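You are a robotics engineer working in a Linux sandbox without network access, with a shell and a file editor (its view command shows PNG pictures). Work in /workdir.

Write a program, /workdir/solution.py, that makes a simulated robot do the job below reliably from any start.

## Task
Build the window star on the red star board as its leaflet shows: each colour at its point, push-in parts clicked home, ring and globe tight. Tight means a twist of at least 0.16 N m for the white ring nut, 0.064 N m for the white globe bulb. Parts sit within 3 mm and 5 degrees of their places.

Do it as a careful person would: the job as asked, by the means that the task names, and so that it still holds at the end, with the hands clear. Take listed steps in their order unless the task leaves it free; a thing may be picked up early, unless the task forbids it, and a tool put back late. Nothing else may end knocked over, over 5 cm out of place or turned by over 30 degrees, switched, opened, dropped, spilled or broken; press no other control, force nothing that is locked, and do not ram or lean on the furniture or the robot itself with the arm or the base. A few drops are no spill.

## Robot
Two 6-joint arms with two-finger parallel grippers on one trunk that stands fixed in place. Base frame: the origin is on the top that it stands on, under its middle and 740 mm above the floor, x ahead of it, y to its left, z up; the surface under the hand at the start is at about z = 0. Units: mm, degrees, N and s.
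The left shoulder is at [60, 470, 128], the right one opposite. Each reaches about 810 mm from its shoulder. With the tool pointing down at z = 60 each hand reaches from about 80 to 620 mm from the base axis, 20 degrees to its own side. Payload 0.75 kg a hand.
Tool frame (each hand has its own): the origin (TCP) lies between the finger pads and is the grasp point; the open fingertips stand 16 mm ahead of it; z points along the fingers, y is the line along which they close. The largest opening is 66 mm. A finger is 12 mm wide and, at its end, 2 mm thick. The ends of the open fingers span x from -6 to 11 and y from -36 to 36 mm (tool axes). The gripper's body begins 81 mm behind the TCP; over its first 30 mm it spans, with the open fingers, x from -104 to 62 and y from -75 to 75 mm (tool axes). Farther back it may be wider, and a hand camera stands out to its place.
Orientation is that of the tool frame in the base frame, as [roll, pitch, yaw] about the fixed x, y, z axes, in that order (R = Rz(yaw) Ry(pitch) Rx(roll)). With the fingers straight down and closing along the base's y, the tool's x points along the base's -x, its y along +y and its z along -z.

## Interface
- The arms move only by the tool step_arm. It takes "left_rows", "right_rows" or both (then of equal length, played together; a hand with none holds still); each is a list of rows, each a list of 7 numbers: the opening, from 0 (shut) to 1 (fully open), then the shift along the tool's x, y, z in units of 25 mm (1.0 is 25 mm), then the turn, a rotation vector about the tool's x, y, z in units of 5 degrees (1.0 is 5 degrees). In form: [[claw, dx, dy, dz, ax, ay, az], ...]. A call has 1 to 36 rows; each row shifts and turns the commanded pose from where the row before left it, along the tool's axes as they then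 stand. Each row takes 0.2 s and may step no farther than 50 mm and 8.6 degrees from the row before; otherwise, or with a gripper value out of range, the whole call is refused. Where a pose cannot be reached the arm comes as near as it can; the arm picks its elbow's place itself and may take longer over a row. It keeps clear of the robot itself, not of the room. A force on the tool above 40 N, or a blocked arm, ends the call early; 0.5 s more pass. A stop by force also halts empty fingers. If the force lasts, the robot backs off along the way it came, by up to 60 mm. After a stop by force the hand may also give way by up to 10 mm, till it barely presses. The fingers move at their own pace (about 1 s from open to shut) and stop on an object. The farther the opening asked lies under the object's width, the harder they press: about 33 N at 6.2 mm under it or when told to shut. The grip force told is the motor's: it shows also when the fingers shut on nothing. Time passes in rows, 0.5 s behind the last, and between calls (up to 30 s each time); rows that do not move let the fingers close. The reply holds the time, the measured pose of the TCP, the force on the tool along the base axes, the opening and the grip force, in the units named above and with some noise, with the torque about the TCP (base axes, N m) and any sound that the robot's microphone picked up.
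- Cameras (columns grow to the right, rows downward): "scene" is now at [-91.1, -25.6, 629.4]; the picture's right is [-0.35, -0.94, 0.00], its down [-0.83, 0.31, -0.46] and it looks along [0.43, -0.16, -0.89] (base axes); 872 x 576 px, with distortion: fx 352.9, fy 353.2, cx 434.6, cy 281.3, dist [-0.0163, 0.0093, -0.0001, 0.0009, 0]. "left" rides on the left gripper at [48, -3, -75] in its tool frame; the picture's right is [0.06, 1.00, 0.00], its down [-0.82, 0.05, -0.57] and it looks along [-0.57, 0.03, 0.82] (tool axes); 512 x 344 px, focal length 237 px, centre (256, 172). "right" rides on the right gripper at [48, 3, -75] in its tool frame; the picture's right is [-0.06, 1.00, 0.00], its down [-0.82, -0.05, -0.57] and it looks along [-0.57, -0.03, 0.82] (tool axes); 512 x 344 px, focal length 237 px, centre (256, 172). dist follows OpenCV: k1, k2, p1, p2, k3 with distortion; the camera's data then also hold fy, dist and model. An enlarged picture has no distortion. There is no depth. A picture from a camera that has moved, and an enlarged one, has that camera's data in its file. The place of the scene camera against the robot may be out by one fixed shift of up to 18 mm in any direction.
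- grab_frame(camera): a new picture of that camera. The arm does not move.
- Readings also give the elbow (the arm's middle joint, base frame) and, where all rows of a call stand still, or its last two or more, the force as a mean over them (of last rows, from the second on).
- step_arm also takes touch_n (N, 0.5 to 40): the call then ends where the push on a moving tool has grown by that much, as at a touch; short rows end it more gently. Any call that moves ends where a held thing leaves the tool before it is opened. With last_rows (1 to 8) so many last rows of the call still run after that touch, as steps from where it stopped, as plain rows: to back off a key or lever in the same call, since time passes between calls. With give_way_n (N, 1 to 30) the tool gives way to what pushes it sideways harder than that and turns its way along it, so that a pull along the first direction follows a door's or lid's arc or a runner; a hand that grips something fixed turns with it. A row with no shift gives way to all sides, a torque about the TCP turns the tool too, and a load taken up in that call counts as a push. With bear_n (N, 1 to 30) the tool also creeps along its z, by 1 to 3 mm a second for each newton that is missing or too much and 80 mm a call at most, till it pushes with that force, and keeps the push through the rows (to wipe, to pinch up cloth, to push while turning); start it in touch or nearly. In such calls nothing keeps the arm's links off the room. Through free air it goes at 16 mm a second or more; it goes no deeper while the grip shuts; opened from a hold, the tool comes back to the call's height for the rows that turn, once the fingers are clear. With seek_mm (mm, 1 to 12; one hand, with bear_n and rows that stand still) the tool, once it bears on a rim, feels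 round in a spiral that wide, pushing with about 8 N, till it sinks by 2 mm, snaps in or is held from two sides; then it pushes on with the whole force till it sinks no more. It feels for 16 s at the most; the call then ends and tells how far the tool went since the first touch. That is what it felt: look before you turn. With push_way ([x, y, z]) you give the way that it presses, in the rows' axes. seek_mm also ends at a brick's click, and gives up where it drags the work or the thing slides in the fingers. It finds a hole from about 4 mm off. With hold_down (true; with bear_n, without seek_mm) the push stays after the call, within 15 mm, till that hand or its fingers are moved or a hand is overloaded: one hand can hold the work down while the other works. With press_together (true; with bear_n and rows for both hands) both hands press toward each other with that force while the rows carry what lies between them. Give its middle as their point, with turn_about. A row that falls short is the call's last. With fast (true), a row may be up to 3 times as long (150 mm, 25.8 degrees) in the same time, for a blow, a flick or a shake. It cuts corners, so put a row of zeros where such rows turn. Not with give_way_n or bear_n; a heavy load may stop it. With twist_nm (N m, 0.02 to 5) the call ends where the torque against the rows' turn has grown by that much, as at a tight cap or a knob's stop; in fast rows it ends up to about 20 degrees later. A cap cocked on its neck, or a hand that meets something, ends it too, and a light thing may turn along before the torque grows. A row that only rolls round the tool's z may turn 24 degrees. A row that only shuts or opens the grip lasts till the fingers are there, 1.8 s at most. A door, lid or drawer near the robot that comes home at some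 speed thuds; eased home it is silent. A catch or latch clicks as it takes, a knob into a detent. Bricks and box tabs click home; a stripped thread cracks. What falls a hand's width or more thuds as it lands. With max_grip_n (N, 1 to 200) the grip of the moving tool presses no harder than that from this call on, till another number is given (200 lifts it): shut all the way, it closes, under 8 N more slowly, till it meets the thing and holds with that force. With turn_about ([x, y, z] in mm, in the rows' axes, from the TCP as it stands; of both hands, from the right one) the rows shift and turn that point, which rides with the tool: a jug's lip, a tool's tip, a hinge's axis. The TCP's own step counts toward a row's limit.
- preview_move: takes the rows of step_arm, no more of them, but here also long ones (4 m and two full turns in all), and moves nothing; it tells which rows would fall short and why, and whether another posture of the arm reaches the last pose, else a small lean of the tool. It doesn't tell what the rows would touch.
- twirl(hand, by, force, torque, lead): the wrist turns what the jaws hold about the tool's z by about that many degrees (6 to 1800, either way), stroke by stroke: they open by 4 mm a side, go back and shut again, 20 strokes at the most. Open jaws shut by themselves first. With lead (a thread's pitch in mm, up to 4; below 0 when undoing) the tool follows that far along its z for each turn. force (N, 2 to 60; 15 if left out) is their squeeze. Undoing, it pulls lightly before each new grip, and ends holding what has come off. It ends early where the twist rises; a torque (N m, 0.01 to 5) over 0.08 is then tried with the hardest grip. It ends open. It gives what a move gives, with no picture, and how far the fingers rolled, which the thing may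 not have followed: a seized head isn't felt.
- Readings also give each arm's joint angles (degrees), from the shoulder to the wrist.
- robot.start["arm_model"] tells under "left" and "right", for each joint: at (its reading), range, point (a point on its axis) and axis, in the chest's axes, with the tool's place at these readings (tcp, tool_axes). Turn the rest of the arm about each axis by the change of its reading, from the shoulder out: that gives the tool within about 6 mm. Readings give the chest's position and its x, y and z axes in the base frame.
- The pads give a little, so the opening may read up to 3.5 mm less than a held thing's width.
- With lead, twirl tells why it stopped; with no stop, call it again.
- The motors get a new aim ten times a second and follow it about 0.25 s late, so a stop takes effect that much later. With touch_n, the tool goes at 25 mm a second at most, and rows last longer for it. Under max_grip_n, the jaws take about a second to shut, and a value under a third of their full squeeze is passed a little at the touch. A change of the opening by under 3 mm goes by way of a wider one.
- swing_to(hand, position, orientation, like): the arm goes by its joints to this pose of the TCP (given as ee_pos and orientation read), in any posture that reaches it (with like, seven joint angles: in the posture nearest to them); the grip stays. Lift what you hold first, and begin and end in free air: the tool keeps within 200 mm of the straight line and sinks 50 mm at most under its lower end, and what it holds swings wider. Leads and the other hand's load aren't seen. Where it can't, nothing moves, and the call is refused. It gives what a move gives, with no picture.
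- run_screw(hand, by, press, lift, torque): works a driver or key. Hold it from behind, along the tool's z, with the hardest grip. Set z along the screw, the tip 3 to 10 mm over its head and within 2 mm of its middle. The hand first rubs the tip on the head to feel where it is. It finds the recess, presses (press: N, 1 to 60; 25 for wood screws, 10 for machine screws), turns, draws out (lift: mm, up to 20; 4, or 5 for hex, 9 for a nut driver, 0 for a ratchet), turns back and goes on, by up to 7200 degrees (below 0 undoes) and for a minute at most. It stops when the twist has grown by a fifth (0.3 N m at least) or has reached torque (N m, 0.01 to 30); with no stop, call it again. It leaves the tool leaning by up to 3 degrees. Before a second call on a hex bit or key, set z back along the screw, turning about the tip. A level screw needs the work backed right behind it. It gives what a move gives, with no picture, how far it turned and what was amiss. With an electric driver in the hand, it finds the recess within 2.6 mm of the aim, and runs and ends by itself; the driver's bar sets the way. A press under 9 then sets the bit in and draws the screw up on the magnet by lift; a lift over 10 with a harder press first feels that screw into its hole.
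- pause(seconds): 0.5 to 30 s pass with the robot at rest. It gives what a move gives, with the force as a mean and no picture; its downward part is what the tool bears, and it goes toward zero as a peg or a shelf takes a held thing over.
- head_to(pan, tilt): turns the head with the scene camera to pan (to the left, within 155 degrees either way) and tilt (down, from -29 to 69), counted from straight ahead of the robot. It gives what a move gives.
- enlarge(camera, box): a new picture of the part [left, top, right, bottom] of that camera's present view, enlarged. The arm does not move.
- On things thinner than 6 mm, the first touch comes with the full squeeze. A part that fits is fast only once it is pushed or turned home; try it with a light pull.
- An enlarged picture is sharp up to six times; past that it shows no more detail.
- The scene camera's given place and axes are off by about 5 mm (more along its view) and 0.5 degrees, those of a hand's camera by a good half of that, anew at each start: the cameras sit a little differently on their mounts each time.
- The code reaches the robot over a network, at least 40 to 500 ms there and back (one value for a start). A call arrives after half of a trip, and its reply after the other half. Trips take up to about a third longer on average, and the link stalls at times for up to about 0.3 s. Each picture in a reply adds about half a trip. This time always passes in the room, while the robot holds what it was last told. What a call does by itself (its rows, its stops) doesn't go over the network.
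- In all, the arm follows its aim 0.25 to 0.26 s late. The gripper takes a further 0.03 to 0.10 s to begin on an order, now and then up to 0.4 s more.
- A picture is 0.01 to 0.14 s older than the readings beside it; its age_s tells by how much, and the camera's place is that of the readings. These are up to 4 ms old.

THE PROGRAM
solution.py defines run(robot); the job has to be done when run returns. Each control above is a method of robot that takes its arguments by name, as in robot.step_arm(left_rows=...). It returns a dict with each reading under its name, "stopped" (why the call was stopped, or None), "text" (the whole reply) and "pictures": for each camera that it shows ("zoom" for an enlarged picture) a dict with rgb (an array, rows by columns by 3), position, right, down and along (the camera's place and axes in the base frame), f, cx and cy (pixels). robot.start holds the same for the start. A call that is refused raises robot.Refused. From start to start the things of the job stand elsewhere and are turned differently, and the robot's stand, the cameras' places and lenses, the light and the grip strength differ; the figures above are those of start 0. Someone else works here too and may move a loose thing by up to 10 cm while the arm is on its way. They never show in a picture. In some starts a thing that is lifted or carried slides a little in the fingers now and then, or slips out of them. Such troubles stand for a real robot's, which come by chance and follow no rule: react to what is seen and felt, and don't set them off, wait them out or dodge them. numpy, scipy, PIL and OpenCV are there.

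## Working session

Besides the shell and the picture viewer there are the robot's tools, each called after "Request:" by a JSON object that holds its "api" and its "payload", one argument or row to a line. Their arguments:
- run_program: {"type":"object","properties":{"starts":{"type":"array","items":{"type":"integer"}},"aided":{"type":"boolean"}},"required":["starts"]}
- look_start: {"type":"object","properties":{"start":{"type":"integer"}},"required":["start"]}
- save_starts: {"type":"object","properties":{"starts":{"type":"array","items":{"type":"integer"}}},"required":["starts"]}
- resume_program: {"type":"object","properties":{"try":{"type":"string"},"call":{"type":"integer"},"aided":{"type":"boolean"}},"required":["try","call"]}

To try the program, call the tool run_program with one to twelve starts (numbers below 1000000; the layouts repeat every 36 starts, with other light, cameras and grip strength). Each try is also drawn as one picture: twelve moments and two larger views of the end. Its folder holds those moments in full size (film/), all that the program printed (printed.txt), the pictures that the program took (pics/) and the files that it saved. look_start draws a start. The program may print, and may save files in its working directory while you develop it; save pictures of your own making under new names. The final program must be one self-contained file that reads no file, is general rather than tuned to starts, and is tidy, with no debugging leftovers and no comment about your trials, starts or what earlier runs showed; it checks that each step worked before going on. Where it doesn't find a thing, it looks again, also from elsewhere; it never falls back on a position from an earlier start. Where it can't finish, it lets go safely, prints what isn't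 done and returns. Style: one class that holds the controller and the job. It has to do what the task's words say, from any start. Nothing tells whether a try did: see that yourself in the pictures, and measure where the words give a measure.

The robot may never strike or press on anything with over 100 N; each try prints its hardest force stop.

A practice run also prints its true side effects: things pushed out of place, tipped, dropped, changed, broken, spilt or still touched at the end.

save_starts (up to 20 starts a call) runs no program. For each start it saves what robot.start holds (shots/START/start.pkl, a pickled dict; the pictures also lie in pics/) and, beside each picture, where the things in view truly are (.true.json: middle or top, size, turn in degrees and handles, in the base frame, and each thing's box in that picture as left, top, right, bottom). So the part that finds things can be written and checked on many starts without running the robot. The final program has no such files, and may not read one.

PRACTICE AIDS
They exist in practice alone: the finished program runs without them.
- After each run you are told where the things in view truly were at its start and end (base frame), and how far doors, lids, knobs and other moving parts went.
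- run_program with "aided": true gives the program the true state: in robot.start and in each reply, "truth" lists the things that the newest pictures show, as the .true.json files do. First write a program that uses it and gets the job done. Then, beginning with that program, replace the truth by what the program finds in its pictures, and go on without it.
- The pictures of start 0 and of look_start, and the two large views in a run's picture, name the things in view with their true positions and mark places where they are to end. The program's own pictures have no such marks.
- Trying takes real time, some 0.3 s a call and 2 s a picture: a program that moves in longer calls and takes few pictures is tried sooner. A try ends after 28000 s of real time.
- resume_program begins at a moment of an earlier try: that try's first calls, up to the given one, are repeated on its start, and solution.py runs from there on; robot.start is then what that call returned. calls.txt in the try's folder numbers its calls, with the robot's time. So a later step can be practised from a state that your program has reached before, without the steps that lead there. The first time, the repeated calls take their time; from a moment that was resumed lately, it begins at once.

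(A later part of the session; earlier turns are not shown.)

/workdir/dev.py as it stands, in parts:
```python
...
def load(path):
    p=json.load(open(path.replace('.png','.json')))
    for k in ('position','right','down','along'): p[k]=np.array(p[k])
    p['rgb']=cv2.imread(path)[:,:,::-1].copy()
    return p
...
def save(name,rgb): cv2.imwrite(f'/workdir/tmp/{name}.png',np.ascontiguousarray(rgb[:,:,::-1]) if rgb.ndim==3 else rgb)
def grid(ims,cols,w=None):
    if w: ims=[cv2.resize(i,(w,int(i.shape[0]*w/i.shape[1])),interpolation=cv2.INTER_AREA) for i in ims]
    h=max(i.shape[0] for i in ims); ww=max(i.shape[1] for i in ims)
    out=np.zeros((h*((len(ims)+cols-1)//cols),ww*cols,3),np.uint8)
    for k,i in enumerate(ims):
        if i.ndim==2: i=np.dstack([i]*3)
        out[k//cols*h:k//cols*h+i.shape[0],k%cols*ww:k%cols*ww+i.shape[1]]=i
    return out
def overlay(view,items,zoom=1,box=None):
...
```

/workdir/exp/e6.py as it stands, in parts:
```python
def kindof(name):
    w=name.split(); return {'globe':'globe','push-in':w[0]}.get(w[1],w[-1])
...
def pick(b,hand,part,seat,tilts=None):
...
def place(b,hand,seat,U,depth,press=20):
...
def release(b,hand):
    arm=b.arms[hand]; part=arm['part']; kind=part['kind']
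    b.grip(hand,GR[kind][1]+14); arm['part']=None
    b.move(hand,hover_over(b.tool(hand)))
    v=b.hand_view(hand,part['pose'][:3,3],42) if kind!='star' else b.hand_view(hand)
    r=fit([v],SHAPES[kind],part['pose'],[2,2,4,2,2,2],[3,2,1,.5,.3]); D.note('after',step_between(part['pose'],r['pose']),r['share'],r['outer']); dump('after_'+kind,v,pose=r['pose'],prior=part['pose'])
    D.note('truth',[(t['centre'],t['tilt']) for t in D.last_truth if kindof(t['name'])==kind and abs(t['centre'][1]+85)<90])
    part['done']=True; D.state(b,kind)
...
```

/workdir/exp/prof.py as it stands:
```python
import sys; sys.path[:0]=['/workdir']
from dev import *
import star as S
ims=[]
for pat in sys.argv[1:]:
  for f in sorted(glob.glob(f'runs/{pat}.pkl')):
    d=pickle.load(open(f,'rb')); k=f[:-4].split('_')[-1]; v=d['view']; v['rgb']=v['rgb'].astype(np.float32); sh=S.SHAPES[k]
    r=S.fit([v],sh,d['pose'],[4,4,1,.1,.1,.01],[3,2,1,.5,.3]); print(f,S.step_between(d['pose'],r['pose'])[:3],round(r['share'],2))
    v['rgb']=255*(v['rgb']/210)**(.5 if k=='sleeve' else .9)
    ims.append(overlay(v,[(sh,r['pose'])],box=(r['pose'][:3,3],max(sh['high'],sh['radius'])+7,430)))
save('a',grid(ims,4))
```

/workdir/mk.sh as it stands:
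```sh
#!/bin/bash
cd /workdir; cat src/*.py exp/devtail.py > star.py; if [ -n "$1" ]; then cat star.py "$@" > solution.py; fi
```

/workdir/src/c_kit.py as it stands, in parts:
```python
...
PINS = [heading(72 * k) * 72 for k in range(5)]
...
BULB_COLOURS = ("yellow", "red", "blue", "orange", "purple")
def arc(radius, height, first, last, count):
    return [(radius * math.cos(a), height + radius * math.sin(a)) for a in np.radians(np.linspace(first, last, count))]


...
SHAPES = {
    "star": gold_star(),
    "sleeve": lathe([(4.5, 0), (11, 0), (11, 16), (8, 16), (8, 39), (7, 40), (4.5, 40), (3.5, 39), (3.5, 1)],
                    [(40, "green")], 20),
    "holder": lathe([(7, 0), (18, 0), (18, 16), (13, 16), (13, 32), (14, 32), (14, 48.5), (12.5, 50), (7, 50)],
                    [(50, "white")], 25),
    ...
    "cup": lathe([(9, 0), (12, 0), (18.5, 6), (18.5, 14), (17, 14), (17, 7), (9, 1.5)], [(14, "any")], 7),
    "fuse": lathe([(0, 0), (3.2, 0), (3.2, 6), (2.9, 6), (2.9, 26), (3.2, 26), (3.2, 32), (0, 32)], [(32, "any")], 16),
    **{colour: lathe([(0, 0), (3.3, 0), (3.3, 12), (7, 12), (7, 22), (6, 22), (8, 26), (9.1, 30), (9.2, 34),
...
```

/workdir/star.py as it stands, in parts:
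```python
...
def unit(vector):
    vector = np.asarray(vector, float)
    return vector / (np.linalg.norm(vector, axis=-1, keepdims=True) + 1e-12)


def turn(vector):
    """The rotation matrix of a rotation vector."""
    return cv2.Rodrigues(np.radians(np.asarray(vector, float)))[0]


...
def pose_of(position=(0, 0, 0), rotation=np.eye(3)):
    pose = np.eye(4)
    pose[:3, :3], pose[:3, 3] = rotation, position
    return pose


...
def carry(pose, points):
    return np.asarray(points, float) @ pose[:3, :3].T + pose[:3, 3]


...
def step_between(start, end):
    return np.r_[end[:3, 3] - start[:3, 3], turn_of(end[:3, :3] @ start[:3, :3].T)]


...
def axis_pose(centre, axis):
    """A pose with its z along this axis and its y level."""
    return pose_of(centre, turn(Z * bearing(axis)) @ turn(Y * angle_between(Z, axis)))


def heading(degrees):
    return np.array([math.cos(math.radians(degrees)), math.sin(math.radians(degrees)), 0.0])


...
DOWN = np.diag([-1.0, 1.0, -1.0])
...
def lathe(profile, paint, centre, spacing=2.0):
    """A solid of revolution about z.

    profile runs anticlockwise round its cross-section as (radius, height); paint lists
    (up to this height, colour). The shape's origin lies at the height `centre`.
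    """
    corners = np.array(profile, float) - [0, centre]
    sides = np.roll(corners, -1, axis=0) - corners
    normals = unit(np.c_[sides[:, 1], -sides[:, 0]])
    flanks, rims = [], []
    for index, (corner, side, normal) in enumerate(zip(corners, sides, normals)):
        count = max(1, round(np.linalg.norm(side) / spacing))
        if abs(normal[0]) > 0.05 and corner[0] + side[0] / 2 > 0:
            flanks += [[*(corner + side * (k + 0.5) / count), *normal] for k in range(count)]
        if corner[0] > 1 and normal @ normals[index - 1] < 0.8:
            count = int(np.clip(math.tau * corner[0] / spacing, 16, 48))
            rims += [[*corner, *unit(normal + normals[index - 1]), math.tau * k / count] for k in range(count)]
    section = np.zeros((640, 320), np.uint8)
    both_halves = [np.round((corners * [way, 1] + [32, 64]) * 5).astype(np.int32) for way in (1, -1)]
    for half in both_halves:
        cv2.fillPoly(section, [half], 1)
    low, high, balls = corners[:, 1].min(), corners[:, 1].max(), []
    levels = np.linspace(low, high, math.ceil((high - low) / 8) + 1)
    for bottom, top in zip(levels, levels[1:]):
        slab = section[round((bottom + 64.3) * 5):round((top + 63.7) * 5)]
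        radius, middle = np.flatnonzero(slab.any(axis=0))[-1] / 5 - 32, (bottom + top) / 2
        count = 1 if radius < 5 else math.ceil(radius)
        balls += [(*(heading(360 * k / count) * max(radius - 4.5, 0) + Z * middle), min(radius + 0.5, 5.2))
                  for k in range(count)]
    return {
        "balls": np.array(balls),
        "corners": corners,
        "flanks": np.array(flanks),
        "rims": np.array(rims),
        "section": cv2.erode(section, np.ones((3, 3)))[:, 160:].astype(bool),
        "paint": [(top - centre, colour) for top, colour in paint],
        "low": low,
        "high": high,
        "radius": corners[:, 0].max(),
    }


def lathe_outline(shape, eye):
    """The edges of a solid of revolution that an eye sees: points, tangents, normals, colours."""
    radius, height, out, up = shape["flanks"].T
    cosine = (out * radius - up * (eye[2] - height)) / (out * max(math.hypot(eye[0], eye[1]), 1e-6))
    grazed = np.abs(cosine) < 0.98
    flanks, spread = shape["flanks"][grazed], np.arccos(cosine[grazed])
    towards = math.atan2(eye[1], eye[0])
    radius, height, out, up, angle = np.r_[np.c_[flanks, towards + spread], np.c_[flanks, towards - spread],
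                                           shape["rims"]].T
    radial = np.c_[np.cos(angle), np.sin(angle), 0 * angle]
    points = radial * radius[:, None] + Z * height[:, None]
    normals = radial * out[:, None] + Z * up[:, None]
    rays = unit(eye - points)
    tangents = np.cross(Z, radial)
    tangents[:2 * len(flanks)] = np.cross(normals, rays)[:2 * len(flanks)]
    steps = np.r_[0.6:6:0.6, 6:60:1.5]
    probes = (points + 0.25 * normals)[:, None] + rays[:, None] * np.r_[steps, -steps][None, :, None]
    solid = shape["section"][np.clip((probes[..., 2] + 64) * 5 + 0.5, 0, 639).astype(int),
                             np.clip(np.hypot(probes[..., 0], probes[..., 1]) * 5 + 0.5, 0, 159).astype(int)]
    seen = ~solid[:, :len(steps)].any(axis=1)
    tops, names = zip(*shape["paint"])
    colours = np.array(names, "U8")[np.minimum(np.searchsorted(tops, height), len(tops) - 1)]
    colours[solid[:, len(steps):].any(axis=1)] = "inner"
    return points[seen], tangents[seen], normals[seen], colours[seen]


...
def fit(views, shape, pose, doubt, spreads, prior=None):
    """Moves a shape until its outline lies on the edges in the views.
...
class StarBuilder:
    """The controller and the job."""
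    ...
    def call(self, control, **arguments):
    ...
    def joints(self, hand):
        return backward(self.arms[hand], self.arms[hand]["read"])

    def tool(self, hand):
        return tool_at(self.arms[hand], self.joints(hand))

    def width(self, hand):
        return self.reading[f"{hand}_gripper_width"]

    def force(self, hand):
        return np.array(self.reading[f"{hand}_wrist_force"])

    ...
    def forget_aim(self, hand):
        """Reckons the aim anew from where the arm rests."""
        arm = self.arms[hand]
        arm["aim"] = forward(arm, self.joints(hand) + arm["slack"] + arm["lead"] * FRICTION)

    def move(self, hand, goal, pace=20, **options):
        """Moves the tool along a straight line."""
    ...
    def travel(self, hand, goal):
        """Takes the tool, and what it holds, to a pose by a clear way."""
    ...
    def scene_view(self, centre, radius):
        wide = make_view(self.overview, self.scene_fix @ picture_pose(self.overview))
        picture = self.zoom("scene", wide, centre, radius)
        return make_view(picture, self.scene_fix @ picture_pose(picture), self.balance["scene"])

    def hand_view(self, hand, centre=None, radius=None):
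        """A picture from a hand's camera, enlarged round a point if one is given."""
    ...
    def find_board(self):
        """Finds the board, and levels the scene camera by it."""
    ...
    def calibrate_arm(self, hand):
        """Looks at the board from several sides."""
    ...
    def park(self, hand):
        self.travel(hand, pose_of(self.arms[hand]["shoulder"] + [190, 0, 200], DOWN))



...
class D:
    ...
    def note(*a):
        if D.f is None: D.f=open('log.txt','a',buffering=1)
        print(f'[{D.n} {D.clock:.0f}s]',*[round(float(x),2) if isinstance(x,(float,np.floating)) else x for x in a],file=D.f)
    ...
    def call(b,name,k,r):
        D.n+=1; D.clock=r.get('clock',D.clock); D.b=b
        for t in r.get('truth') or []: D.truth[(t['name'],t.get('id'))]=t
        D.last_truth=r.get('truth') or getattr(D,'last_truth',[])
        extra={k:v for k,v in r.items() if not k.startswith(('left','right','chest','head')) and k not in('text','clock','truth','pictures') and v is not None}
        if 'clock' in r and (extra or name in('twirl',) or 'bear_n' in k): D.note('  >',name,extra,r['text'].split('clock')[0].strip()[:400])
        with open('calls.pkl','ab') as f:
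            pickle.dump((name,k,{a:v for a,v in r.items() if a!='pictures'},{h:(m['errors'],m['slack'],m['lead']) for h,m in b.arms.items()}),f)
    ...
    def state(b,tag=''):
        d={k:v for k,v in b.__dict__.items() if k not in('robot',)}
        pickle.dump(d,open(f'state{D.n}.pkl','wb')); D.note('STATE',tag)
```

View /workdir/start0/pics/000_scene.png

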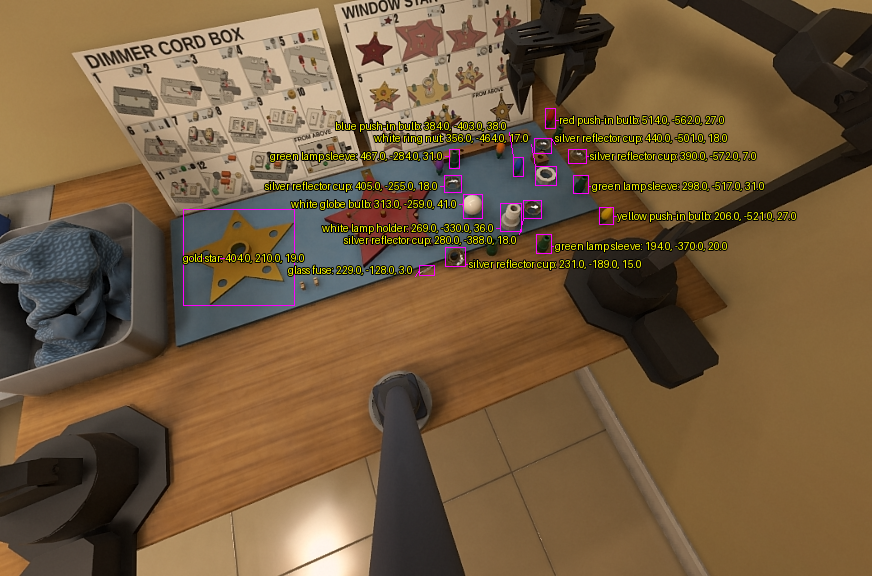

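```bash
cd /workdir && python - <<'E'
s=open('src/b_shapes.py').read()
s=s.replace('''    flanks, rims = [], []
''','''    flanks, rims, bends = [], [], []
''')
s=s.replace('''        if corner[0] > 1 and normal @ normals[index - 1] < 0.8:
            count = int(np.clip(math.tau * corner[0] / spacing, 16, 48))
            rims += [[*corner, *unit(normal + normals[index - 1]), math.tau * k / count] for k in range(count)]
''','''        if corner[0] > 1:
            count = int(np.clip(math.tau * corner[0] / spacing, 16, 48))
            (rims if normal @ normals[index - 1] < 0.8 else bends).extend(
                [*corner, *unit(normal + normals[index - 1]), math.tau * k / count, *normal, *normals[index - 1]]
                for k in range(count))
''')
s=s.replace('''        "rims": np.array(rims),
''','''        "rims": np.array(rims)[:, :5],
        "bends": np.reshape(bends, (-1, 9)),
''')
s=s.replace('''    radius, height, out, up, angle = np.r_[np.c_[flanks, towards + spread], np.c_[flanks, towards - spread],
                                           shape["rims"]].T
''','''    bends = shape["bends"]
    sight = np.c_[eye[0] * np.cos(bends[:, 4]) + eye[1] * np.sin(bends[:, 4]) - bends[:, 0], eye[2] - bends[:, 1]]
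    bends = bends[(sight * bends[:, 5:7]).sum(axis=1) * (sight * bends[:, 7:]).sum(axis=1) < 0, :5]
    radius, height, out, up, angle = np.r_[np.c_[flanks, towards + spread], np.c_[flanks, towards - spread],
                                           shape["rims"], bends].T
''')
open('src/b_shapes.py','w').write(s)
E
./mk.sh; cat > exp/prof2.py <<'E'
import sys; sys.path[:0]=['/workdir']
from dev import *
import star as S
P={
'sleeve':(lambda R,hs,r,ch,b,bc:S.lathe([(b+bc,0),(R,0),(R,hs),(r,hs),(r,40-ch),(r-ch,40),(b+bc,40),(b,40-bc),(b,bc)],[(40,'green')],20),dict(R=11,hs=14,r=8,ch=1.5,b=3.7,bc=1)),
'holder':(lambda R,hs,r,ht,rt,ch,b,bc:S.lathe([(b,0),(R,0),(R,hs),(r,hs),(r,ht),(rt,ht+.5),(rt,50-ch),(rt-ch,50),(b+bc,50),(b,50-bc)],[(50,'white')],25),dict(R=18,hs=14,r=13,ht=31,rt=13.4,ch=1.8,b=6.3,bc=1)),
'cup':(lambda b,r0,h0,R,t,H:S.lathe([(b,0),(r0,0),(R,h0),(R,H),(R-t,H),(R-t,h0+.5),(r0-.3,1.2),(b,1.2)],[(14,'any')],7),dict(b=9,r0=15,h0=3,R=18.3,t=.8,H=14)),
'nut':(lambda b,R,H:S.lathe([(b,0),(R,0),(R,H),(b,H)],[(12,'white')],6),dict(b=14,R=22,H=12)),
}
def views(k):
    out=[]
    for f in sorted(glob.glob(f'runs/013_start*/v*_side_{k}.pkl')):
        d=pickle.load(open(f,'rb')); d['view']['rgb']=d['view']['rgb'].astype(np.float32); out.append(d)
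    return out
k=sys.argv[1]; f,p=P[k]; V=views(k)
for d in V: d['p']=S.fit([d['view']],f(**p),d['pose'],[4,4,1,.1,.1,.01],[3,2,1,.5,.3])['pose']
def score(p,upd=False):
    sh=f(**p); t=0
    for d in V:
        r=S.fit([d['view']],sh,d['p'],[4,4,.7,.2,.2,.01],[.4,.2,.15],d['pose']); t+=r['share']
        if upd: d['p']=r['pose']
    return t/len(V)
best=score(p,True); print(best)
for st in (1,.5,.25):
    for key in p:
        for sg in (1,-1):
            while True:
                q=dict(p); q[key]+=sg*st*(1 if key[0] in 'hH' or key=='r0' else .4)
                if q[key]<=.1: break
                s=score(q)
                if s>best+.001: best,p=s,q
                else: break
    best=score(p,True); print(round(best,3),{a:round(b,2) for a,b in p.items()})
ims=[]
for d in V[:8]:
    v=dict(d['view']); v['rgb']=255*(v['rgb']/210)**(.5 if k=='sleeve' else .9); sh=f(**p); print(S.step_between(d['pose'],d['p'])[:3])
    ims.append(overlay(v,[(sh,d['p'])],box=(d['p'][:3,3],max(sh['high'],sh['radius'])+7,430)))
save('p_'+k,grid(ims,3))
E
(python exp/prof2.py sleeve; python exp/prof2.py cup) > tmp/o1 2>&1 & (python exp/prof2.py holder; python exp/prof2.py nut) > tmp/o2 2>&1; wait; cat tmp/o1 tmp/o2
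```

```text
0.5189872366517644
0.59 {'R': 11, 'hs': 14, 'r': 8, 'ch': 1.1, 'b': 4.1, 'bc': 1}
0.637 {'R': 11, 'hs': 14, 'r': 8, 'ch': 1.3, 'b': 4.1, 'bc': 1}
0.647 {'R': 11, 'hs': 14, 'r': 8, 'ch': 1.3, 'b': 4.1, 'bc': 1.1}
[-2.07 -0.25 -0.78]
[-4.32 -4.95  0.01]
[-0.23  0.23  0.38]
[-0.34  0.45 -1.09]
[-0.26 -0.18  0.8 ]
[0.23 0.01 0.33]
0.26924689199937757
0.32 {'b': 8.6, 'r0': 17, 'h0': 3, 'R': 18.3, 't': 1.6, 'H': 14}
0.34 {'b': 8.6, 'r0': 17, 'h0': 3, 'R': 18.3, 't': 1.6, 'H': 14}
0.352 {'b': 8.7, 'r0': 17, 'h0': 3, 'R': 18.4, 't': 1.6, 'H': 14}
[-2.14 -2.46 -0.15]
[-1.35 -2.05 -0.02]
[ 0.62 -0.95 -0.25]
[ 0.64 -0.46  0.73]
[ 1.18 -4.08 -2.53]
[-4.09  1.36  0.59]
[ 2.35 -1.77  0.72]
[ 2.3  -2.07  0.77]
0.3487956737534898
0.484 {'R': 18.4, 'hs': 15, 'r': 13.4, 'ht': 31, 'rt': 13.8, 'ch': 1.4, 'b': 6.7, 'bc': 1}
0.628 {'R': 18.8, 'hs': 14.5, 'r': 13.8, 'ht': 31.5, 'rt': 13.8, 'ch': 1.4, 'b': 6.7, 'bc': 1.2}
0.637 {'R': 18.8, 'hs': 14.25, 'r': 13.8, 'ht': 31.5, 'rt': 13.9, 'ch': 1.4, 'b': 6.7, 'bc': 1.2}
[ 2.1  -1.3  -0.04]
[-0.85 -0.84  2.39]
[-0.39 -0.05  1.35]
[ 2.88 -2.97  0.43]
[ 0.42 -1.47  3.05]
[ 1.44 -1.12  1.72]
0.3651570185665177
0.375 {'b': 14, 'R': 22, 'H': 11}
0.379 {'b': 14, 'R': 22.2, 'H': 11}
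0.394 {'b': 14.1, 'R': 22.4, 'H': 11}
[-0.46 -2.58 -0.15]
[ 0.88 -0.96  1.34]
[ 0.58 -0.78  1.31]
[-4.67 -0.58 -0.25]
[-2.91 -0.99 -0.84]
[-0.98 -0.39  0.83]
[-1.05 -0.26  0.95]
```

View /workdir/tmp/p_holder.png

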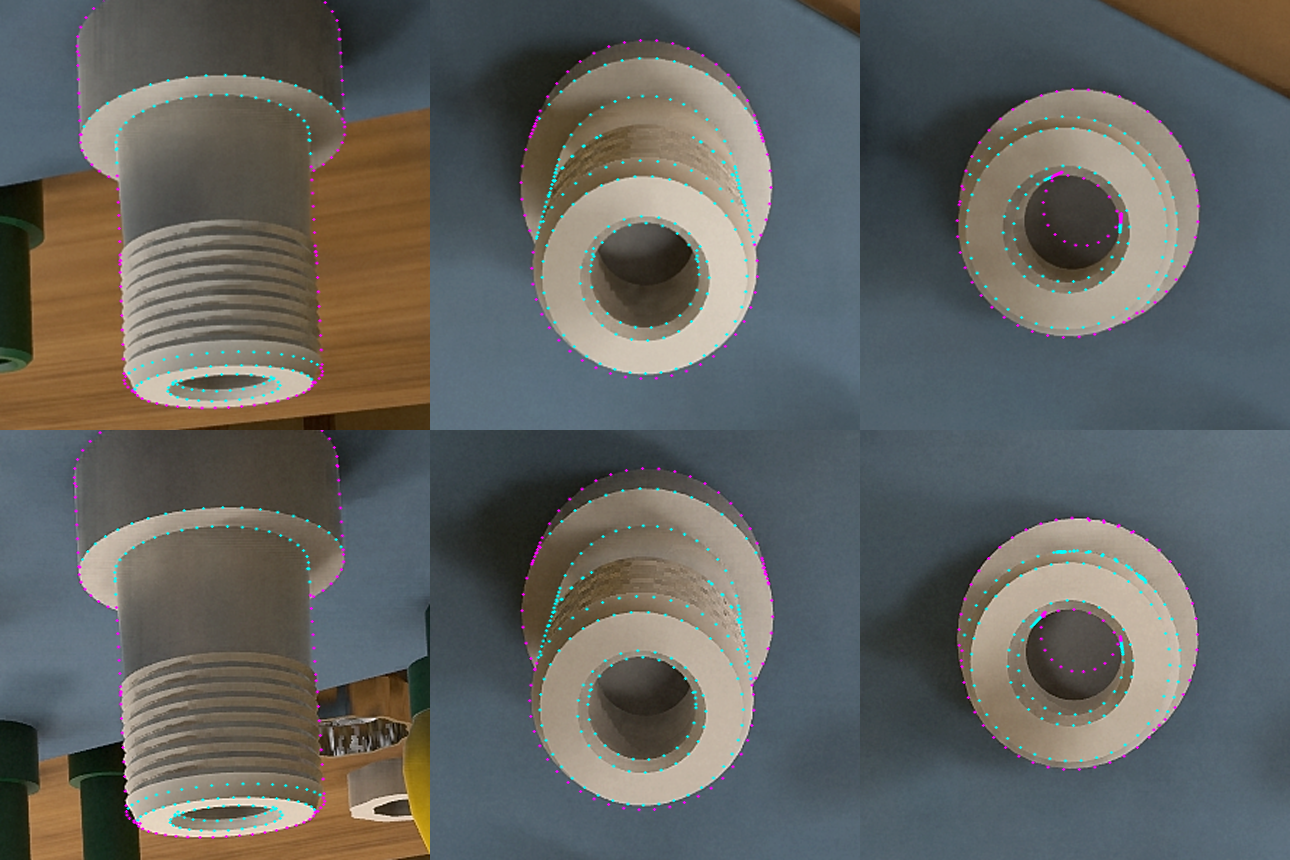

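View /workdir/tmp/p_cup.png

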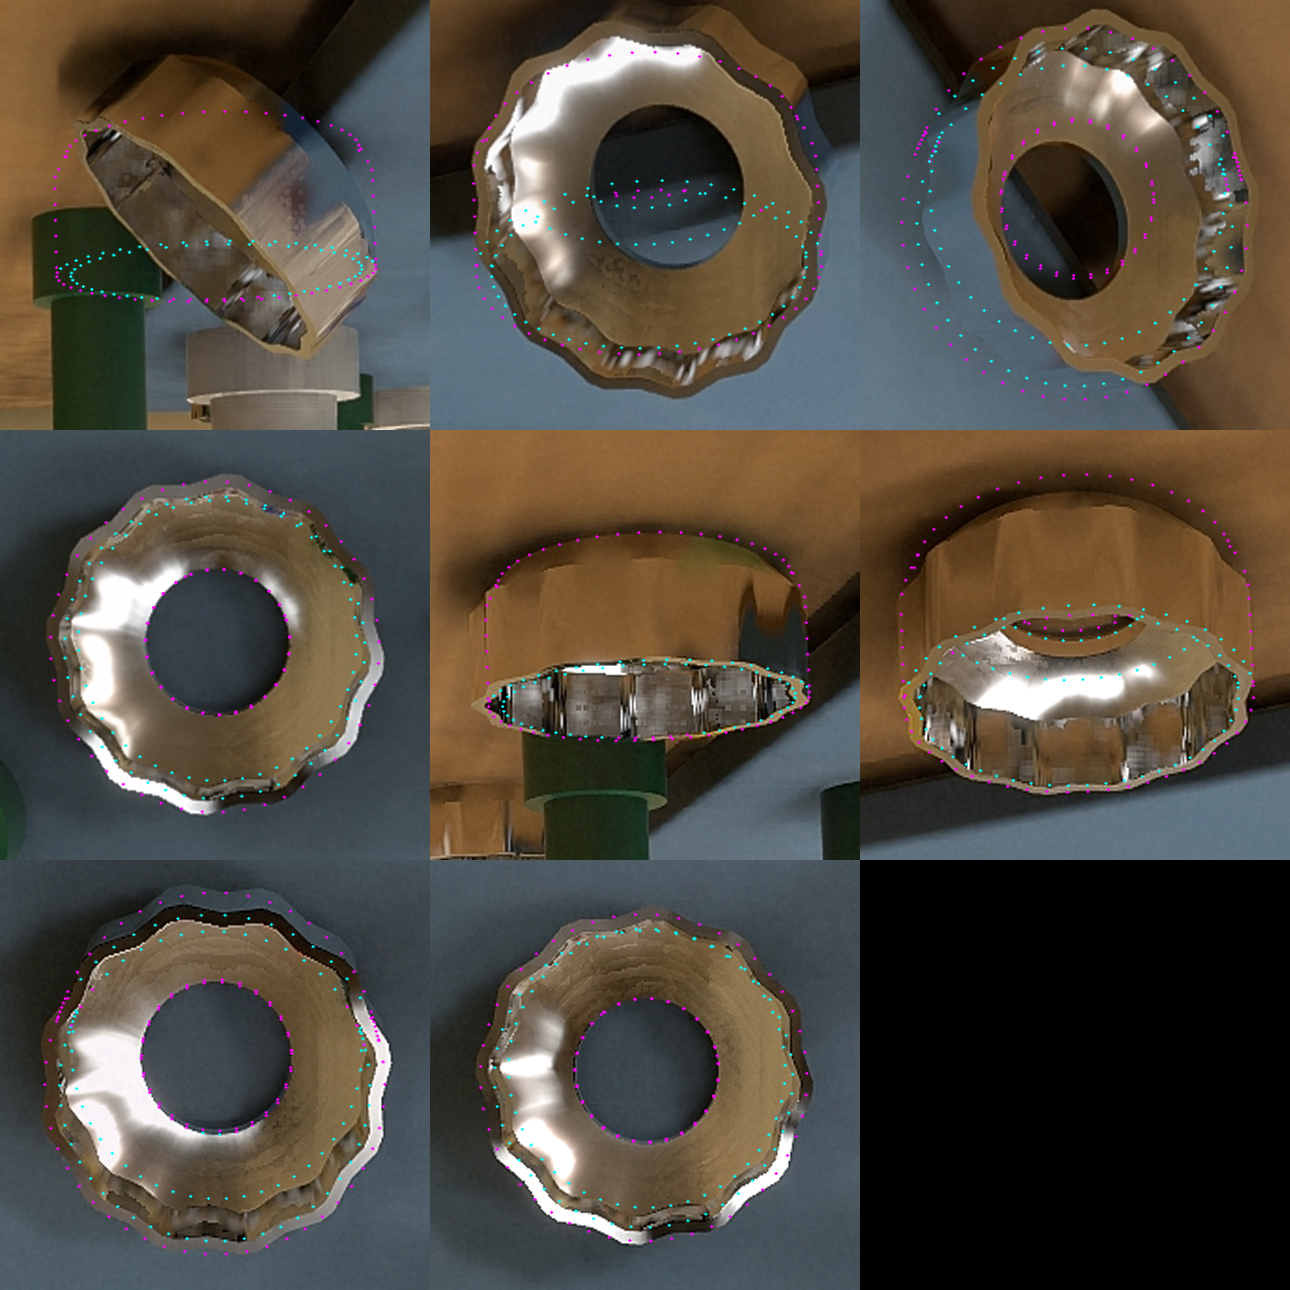

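```bash
cd /workdir && python - <<'E'
import json,glob
seen={}
for f in sorted(glob.glob('shots/*/pics/*scene*.true.json'))[:1]+sorted(glob.glob('shots/2/pics/*scene*.true.json')):
    d=json.load(open(f))
    for t in d if isinstance(d,list) else d['things']:
        if t['name'] not in seen: seen[t['name']]=1; print(t)
E
```

```text
{'name': 'gold star', 'centre': [404.0, 210.0, 19.0], 'size': [224.0, 213.0, 16.0], 'yaw': -90.0, 'tilt': 0, 'foot_top_z': [11.0, 27.0], 'box': [183, 209, 294, 305]}
{'name': 'silver reflector cup', 'centre': [231.0, -189.0, 15.0], 'size': [38.0, 37.0, 14.0], 'yaw': -25.0, 'tilt': 45, 'foot_top_z': [-7.0, 37.0], 'box': [445, 247, 465, 266]}
{'name': 'glass fuse', 'centre': [229.0, -128.0, 3.0], 'size': [32.0, 6.0, 6.0], 'yaw': 103.0, 'tilt': 0, 'foot_top_z': [0.0, 6.0], 'box': [419, 265, 434, 275]}
{'name': 'white lamp holder', 'centre': [269.0, -330.0, 36.0], 'size': [38.0, 36.0, 50.0], 'yaw': -119.0, 'tilt': 0, 'foot_top_z': [11.0, 61.0], 'box': [500, 203, 521, 231]}
{'name': 'white ring nut', 'centre': [356.0, -464.0, 17.0], 'size': [45.0, 45.0, 12.0], 'yaw': -138.0, 'tilt': 0, 'foot_top_z': [11.0, 23.0], 'box': [535, 166, 556, 185]}
{'name': 'white globe bulb', 'centre': [313.0, -259.0, 41.0], 'size': [40.0, 40.0, 60.0], 'yaw': -29.0, 'tilt': 0, 'foot_top_z': [11.0, 71.0], 'box': [463, 194, 482, 218]}
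{'name': 'green lamp sleeve', 'centre': [194.0, -370.0, 20.0], 'size': [22.0, 22.0, 40.0], 'yaw': -174.0, 'tilt': 0, 'foot_top_z': [0.0, 40.0], 'box': [536, 234, 551, 253]}
{'name': 'yellow push-in bulb', 'centre': [206.0, -521.0, 27.0], 'size': [19.0, 18.0, 54.0], 'yaw': -13.0, 'tilt': 0, 'foot_top_z': [0.0, 54.0], 'box': [599, 207, 613, 224]}
{'name': 'red push-in bulb', 'centre': [514.0, -562.0, 27.0], 'size': [19.0, 18.0, 54.0], 'yaw': 42.0, 'tilt': 0, 'foot_top_z': [0.0, 54.0], 'box': [545, 108, 555, 128]}
{'name': 'blue push-in bulb', 'centre': [384.0, -403.0, 38.0], 'size': [19.0, 18.0, 54.0], 'yaw': 119.0, 'tilt': 0, 'foot_top_z': [11.0, 65.0], 'box': [513, 157, 523, 176]}
```

```bash
cd /workdir && python - <<'E'
s=open('src/c_kit.py').read()
a=s.index('    "sleeve": lathe('); b=s.index('    "fuse": lathe(')
s=s[:a]+'''    "sleeve": lathe([(5.2, 0), (11, 0), (11, 14), (8, 14), (8, 38.7), (6.7, 40), (5.2, 40), (4.1, 38.9), (4.1, 26),
                     (0, 26), (0, 13), (4.1, 13), (4.1, 1.1)], [(40, "green")], 20),
    "holder": lathe([(7.9, 0), (18.9, 0), (18.9, 14), (13.9, 14), (13.9, 48.5), (12.5, 50), (7.9, 50), (6.7, 48.8),
                     (6.7, 31), (0, 31), (0, 15), (6.7, 15), (6.7, 1.2)], [(50, "white")], 25),
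    "nut": lathe([(14.4, 0), (22.3, 0), (22.3, 12), (14.4, 12)], [(12, "white")], 6),
    "globe": lathe([(0, 0), (4, 0), (6, 2), *arc(20, 40, -72, 90, 25)], [(20.5, "any"), (60, "white")], 30),
    "cup": lathe([(8.7, 0), (16, 0), (18.4, 3.5), (18.4, 14), (17, 14), (17, 4), (8.7, 1.2)], [(14, "any")], 7),
'''+s[b:]
open('src/c_kit.py','w').write(s)
E
./mk.sh; python exp/prof.py '013_start3/v*_side_nut' '013_start*/v*_side_globe' '013_start0/v0035_side_nut' '013_start0/v0037_side_nut' '013_start0/v0057*'
```

```text
runs/013_start3/v0033_side_nut.pkl [-2.76 -1.27 -1.81] 0.51
runs/013_start3/v0035_side_nut.pkl [-1.94 -1.35 -2.39] 0.41
runs/013_start3/v0037_side_nut.pkl [-1.02 -0.32 -0.62] 0.32
runs/013_start3/v0039_side_nut.pkl [-1.15 -0.16  0.1 ] 0.39
runs/013_start0/v0047_side_globe.pkl [ 0.06 -1.01 -0.77] 0.53
runs/013_start0/v0049_side_globe.pkl [-0.52 -0.48  1.49] 0.99
runs/013_start0/v0051_side_globe.pkl [-0.28 -0.29  0.78] 1.0
runs/013_start3/v0049_side_globe.pkl [ 1.22 -1.22  1.27] 0.59
runs/013_start3/v0051_side_globe.pkl [ 0.82 -1.46  2.13] 0.87
runs/013_start3/v0053_side_globe.pkl [ 0.95 -2.31  2.15] 0.99
runs/013_start0/v0035_side_nut.pkl [ 0.99 -0.75 -0.57] 0.33
runs/013_start0/v0037_side_nut.pkl [ 0.57 -0.99  0.17] 0.34
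runs/013_start0/v0057_side_yellow.pkl [ 0.61 -1.39  1.58] 0.61
```

View /workdir/tmp/a.png

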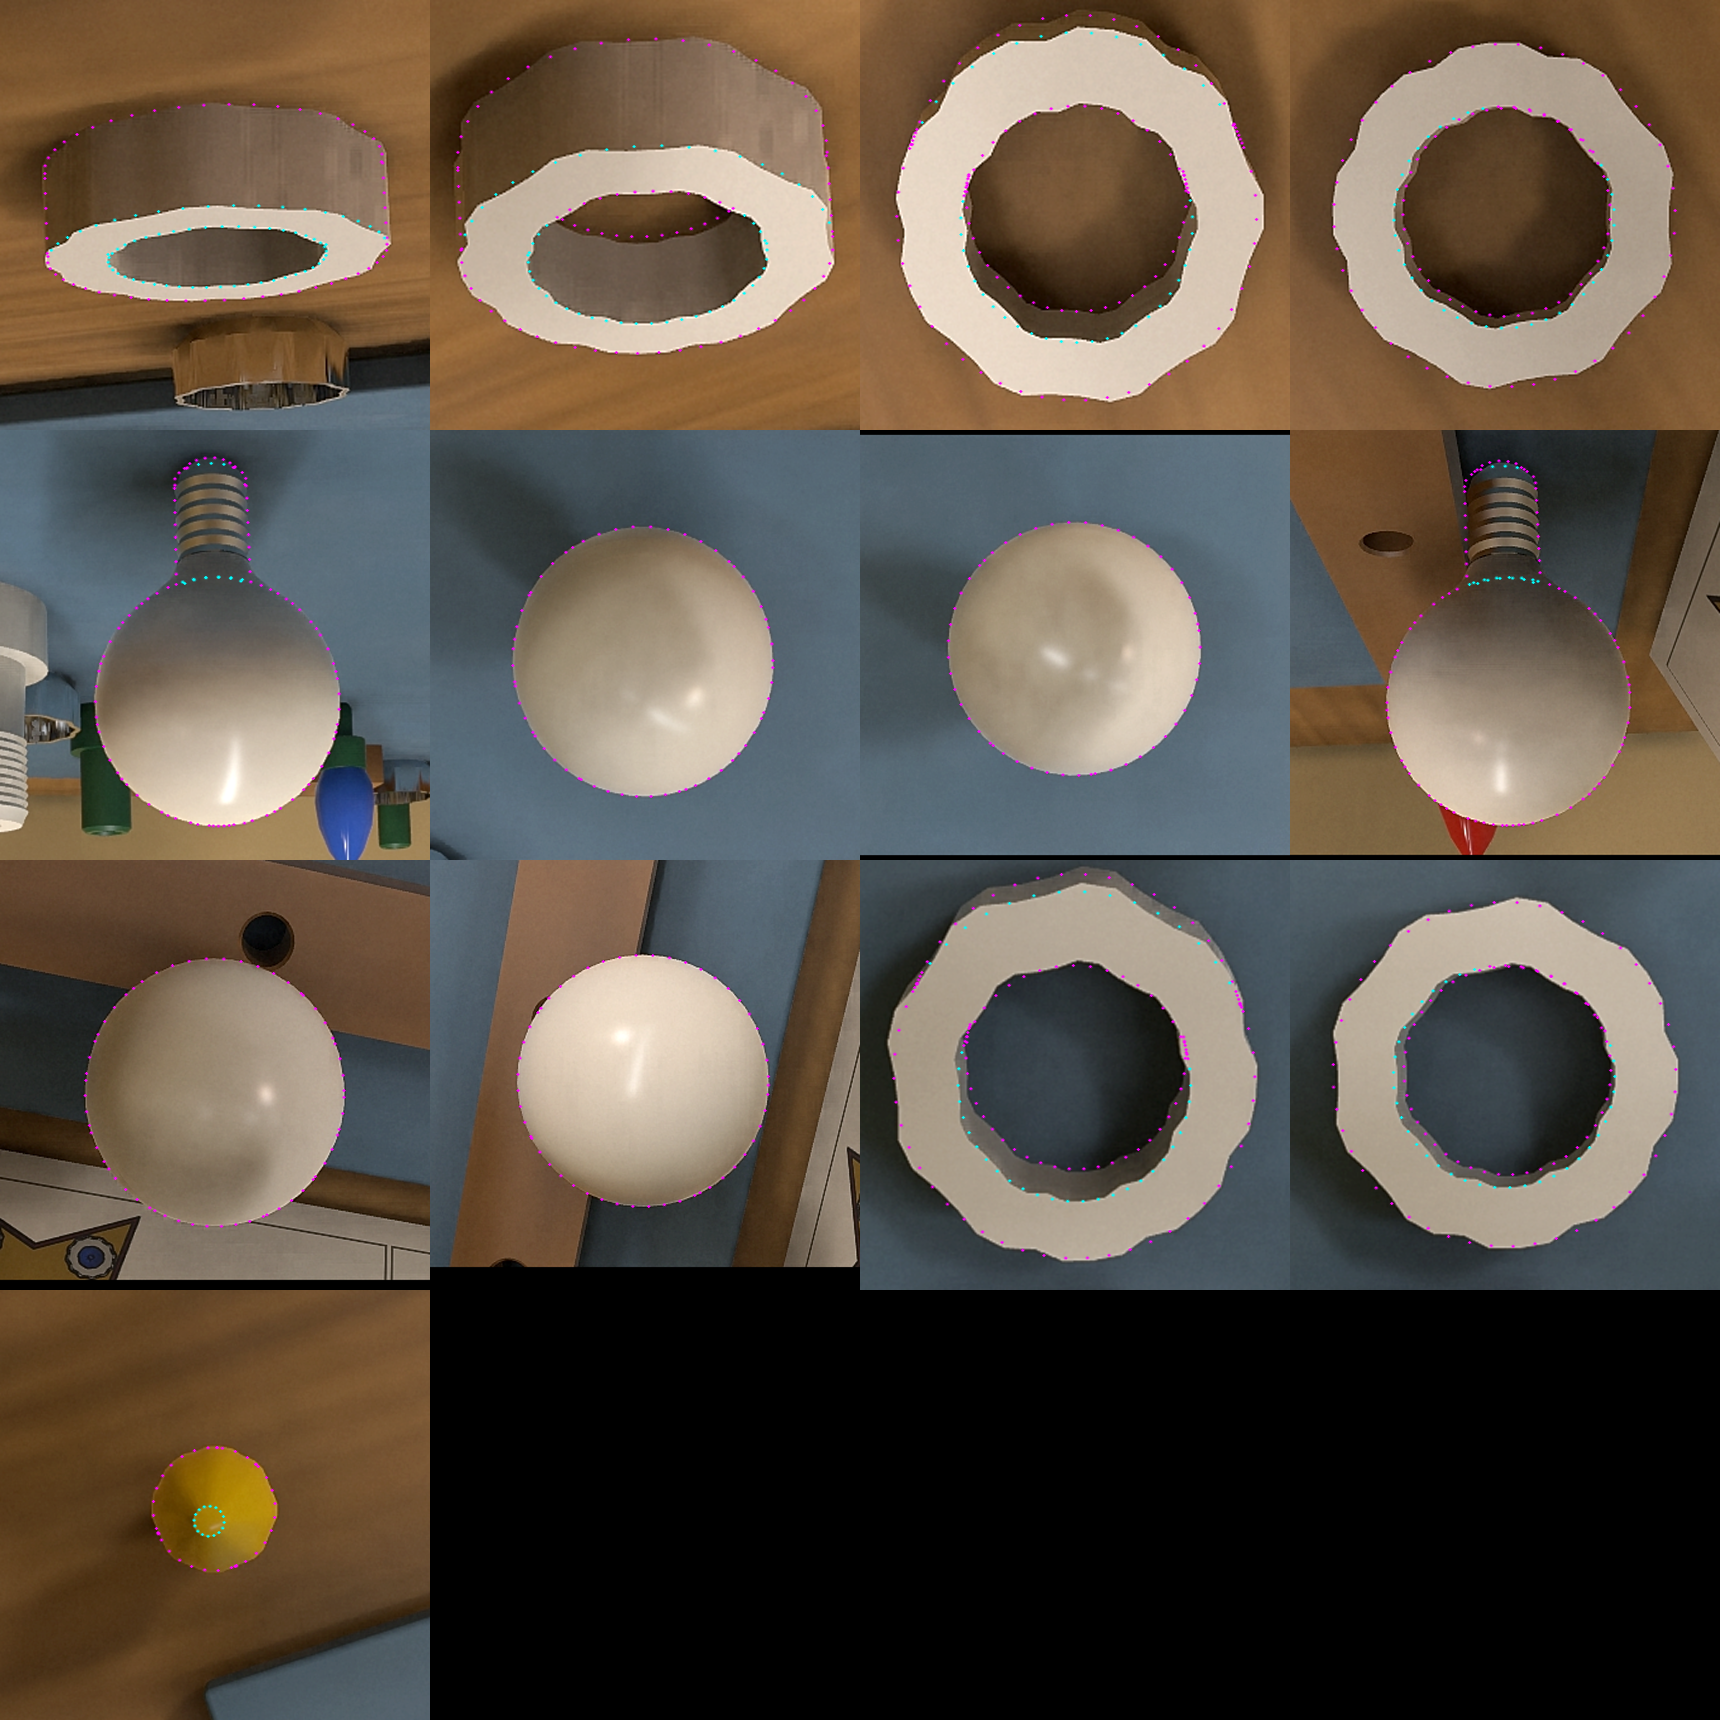

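```bash
cd /workdir && python - <<'E'
s=open('src/c_kit.py').read()
s=s.replace('''lathe([(0, 0), (4, 0), (6, 2), *arc(20, 40, -72, 90, 25)], [(20.5, "any"), (60, "white")], 30)''','''lathe([(0, 0), (4.3, 0), (6, 1.6), (6, 17), (7.2, 20), *arc(20, 40, -60, 90, 21)],
                   [(20.5, "any"), (60, "white")], 30)''')
s=s.replace("(14.4, 0), (22.3, 0), (22.3, 12), (14.4, 12)","(14.4, 0), (22, 0), (22, 12), (14.4, 12)")
open('src/c_kit.py','w').write(s)
E
cat > exp/e8.py <<'E'
def steps(b):
    S=[('holder',pose_of(Z*48),14)]+[('sleeve',pose_of(p+Z*43),12) for p in PINS[:2]]+[('star',pose_of(Z*37),36),('nut',pose_of(Z*77),2)]
    S+=[('cup',pose_of(p+Z*47),23) for p in PINS[:2]]+[(c,pose_of(p+Z*78),12) for c,p in zip(BULB_COLOURS,PINS[:2])]+[('globe',pose_of(Z*99),4)]
    return [(k,b.board@s,d) for k,s,d in S]
def truths(b):
    b.parts=[]; off=b.board@pose_of([-372.5,85,0])
    for c in ([390,150,0],[250,-450,0]):
        b.scene_view(np.array(c),140)
        for t in D.last_truth:
            k=kindof(t['name']); p=carry(off,t['centre'])
            if k in SHAPES and all(np.linalg.norm(p-q['c'])>3 for q in b.parts):
                b.parts.append(dict(kind=k,c=p,tilt=t['tilt'],pose=axis_pose(p,heading(t['yaw']) if k=='fuse' else Z) if k!='star' else pose_of(p-[11,0,8],turn(Z*(t['yaw']+90)))))
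def tr(b,kind):
    b.call('grab_frame',camera='right')
    D.note('TRUTH',[{k:v for k,v in t.items() if k not in('box','size','name')} for t in D.last_truth if kindof(t['name'])==kind and abs(t['centre'][1]+85)<90])
def run(robot):
    b=StarBuilder(robot); hand='right'
    b.move('right',pose_of([250,-500,330],DOWN),45)
    b.find_board(); truths(b); b.calibrate_arm(hand)
    for kind,seat,depth in steps(b):
        part=min([p for p in b.parts if p['kind']==kind and not p.get('done') and not p['tilt']],key=lambda p:np.linalg.norm(p['c']-[350,-350,0]))
        if kind=='star': b.park(hand); hand='left'; b.calibrate_arm(hand)
        if kind=='nut': b.park(hand); hand='right'
        if kind!='star':
            b.travel(hand,pose_of(part['c']*[1,1,0]*.8+[70,-70,150],DOWN)); b.hand_view(hand)
            c=[carry(b.board@pose_of([-372.5,85,0]),t['centre']) for t in D.last_truth if kindof(t['name'])==kind]
            if c: part['pose'][:3,3]=min(c,key=lambda p:np.linalg.norm(p-part['c']))
        U=pick(b,hand,part,seat); place(b,hand,seat,U,depth,{'star':7,'nut':5,'globe':5,'cup':6}.get(kind,16))
        if kind in('nut','globe'):
            tr(b,kind); D.state(b,'pre '+kind)
            for i in range(10):
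                r=b.call('twirl',hand=hand,by=540,force=15,torque=.22 if kind=='nut' else .09,lead=2 if kind=='nut' else 2.8)
                D.note(b.tool(hand)[:3,3]-b.board[:3,3],b.joints(hand),b.width(hand),b.force(hand),r['right_moment']); tr(b,kind)
                if r['stopped']: break
            b.arms[hand]['opening']=b.width(hand); b.forget_aim(hand)
        release(b,hand)
    b.park(hand); D.state(b)
E
./mk.sh exp/e6.py exp/e8.py
```

```text
(no output)
```

Request:
{"api": "run_program", "payload": {
  "starts": [2,3],
  "aided": true
}}

```text
start 2: the program ran to its end; ended at 599 s after 418 calls; force stops 0; side effects: none; picture: runs/014_start2/film.png
truly, at the start (base frame, mm): gold star middle [389.0, 194.0, 19.0], turned -80.0 degrees; silver reflector cup middle [267.0, -398.0, 18.0], turned 180.0 degrees; silver reflector cup middle [199.0, -285.0, 7.0], turned -73.0 degrees; silver reflector cup middle [487.0, -564.0, 7.0], turned 27.0 degrees; silver reflector cup middle [181.0, -410.0, 7.0], turned 148.0 degrees; silver reflector cup middle [430.0, -244.0, 18.0], turned 70.0 degrees; glass fuse middle [184.0, -161.0, 3.0], turned 98.0 degrees; white lamp holder middle [262.0, -473.0, 36.0], turned 163.0 degrees; white ring nut middle [367.0, -334.0, 17.0], turned -15.0 degrees; white globe bulb middle [294.0, -576.0, 30.0], turned -159.0 degrees; green lamp sleeve middle [321.0, -266.0, 31.0], turned -11.0 degrees; yellow push-in bulb middle [451.0, -301.0, 38.0], turned -92.0 degrees; green lamp sleeve middle [317.0, -477.0, 31.0], turned -163.0 degrees; red push-in bulb middle [226.0, -203.0, 27.0], turned -170.0 degrees; green lamp sleeve middle [282.0, -337.0, 31.0], turned 135.0 degrees; blue push-in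 bulb middle [516.0, -365.0, 38.0], turned 139.0 degrees
truly, at the end (base frame, mm): gold star middle [364.0, -91.0, 47.0], turned 124.0 degrees; silver reflector cup middle [445.0, -86.0, 48.0], turned 166.0 degrees; silver reflector cup middle [199.0, -285.0, 7.0], turned -73.0 degrees; silver reflector cup middle [487.0, -564.0, 7.0], turned 27.0 degrees; silver reflector cup middle [181.0, -410.0, 7.0], turned 148.0 degrees; silver reflector cup middle [396.0, -18.0, 48.0], turned 55.0 degrees; glass fuse middle [184.0, -161.0, 3.0], turned 98.0 degrees; white lamp holder middle [373.0, -84.0, 50.0], turned -152.0 degrees; white ring nut middle [374.0, -84.0, 66.0], turned 106.0 degrees; white globe bulb middle [374.0, -83.0, 95.0], turned -5.0 degrees; green lamp sleeve middle [289.0, -350.0, 31.0], turned 14.0 degrees; yellow push-in bulb middle [445.0, -86.0, 79.0], turned -32.0 degrees; green lamp sleeve middle [317.0, -477.0, 31.0], turned -163.0 degrees; red push-in bulb middle [396.0, -17.0, 78.0], turned -170.0 degrees; green lamp sleeve middle [445.0, -86.0, 43.0], turned 135.0 degrees; blue push-in bulb middle [516.0, -365.0, 38.0], turned 139.0 degrees

start 3: the program ran to its end; ended at 799 s after 436 calls; force stops 0; side effects: none; picture: runs/014_start3/film.png
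truly, at the start (base frame, mm): gold star middle [404.0, 210.0, 19.0], turned -90.0 degrees; silver reflector cup middle [230.0, -522.0, 14.0], turned -166.0 degrees; silver reflector cup middle [211.0, -191.0, 7.0], turned 142.0 degrees; silver reflector cup middle [309.0, -526.0, 18.0], turned 26.0 degrees; silver reflector cup middle [209.0, -322.0, 7.0], turned -77.0 degrees; silver reflector cup middle [299.0, -430.0, 18.0], turned 8.0 degrees; glass fuse middle [213.0, 25.0, 3.0], turned 44.0 degrees; white lamp holder middle [335.0, -365.0, 36.0], turned -29.0 degrees; white ring nut middle [109.0, -298.0, 6.0], turned 102.0 degrees; white globe bulb middle [508.0, -422.0, 41.0], turned 75.0 degrees; green lamp sleeve middle [393.0, -332.0, 31.0], turned 118.0 degrees; yellow push-in bulb middle [268.0, -374.0, 38.0], turned -119.0 degrees; green lamp sleeve middle [327.0, -289.0, 31.0], turned -173.0 degrees; red push-in bulb middle [495.0, -512.0, 38.0], turned -153.0 degrees; green lamp sleeve middle [217.0, -252.0, 20.0], turned -58.0 degrees; blue push-in bulb middle [430.0, -241.0, 38.0], turned 79.0 degrees
truly, at the end (base frame, mm): gold star middle [365.0, -91.0, 45.0], turned 126.0 degrees; silver reflector cup middle [229.0, -522.0, 14.0], turned -164.0 degrees; silver reflector cup middle [211.0, -191.0, 7.0], turned 142.0 degrees; silver reflector cup middle [309.0, -526.0, 18.0], turned 26.0 degrees; silver reflector cup middle [395.0, -17.0, 49.0], turned -46.0 degrees; silver reflector cup middle [445.0, -85.0, 49.0], turned -77.0 degrees; glass fuse middle [213.0, 25.0, 3.0], turned 44.0 degrees; white lamp holder middle [374.0, -85.0, 48.0], turned -4.0 degrees; white ring nut middle [373.0, -85.0, 64.0], turned -60.0 degrees; white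 globe bulb middle [373.0, -86.0, 94.0], turned 60.0 degrees; green lamp sleeve middle [446.0, -85.0, 43.0], turned 118.0 degrees; yellow push-in bulb middle [456.0, -19.0, 20.0], turned 15.0 degrees; green lamp sleeve middle [396.0, -16.0, 43.0], turned -157.0 degrees; red push-in bulb middle [396.0, -16.0, 78.0], turned -91.0 degrees; green lamp sleeve middle [217.0, -252.0, 20.0], turned -58.0 degrees; blue push-in bulb middle [430.0, -241.0, 38.0], turned 79.0 degrees
```

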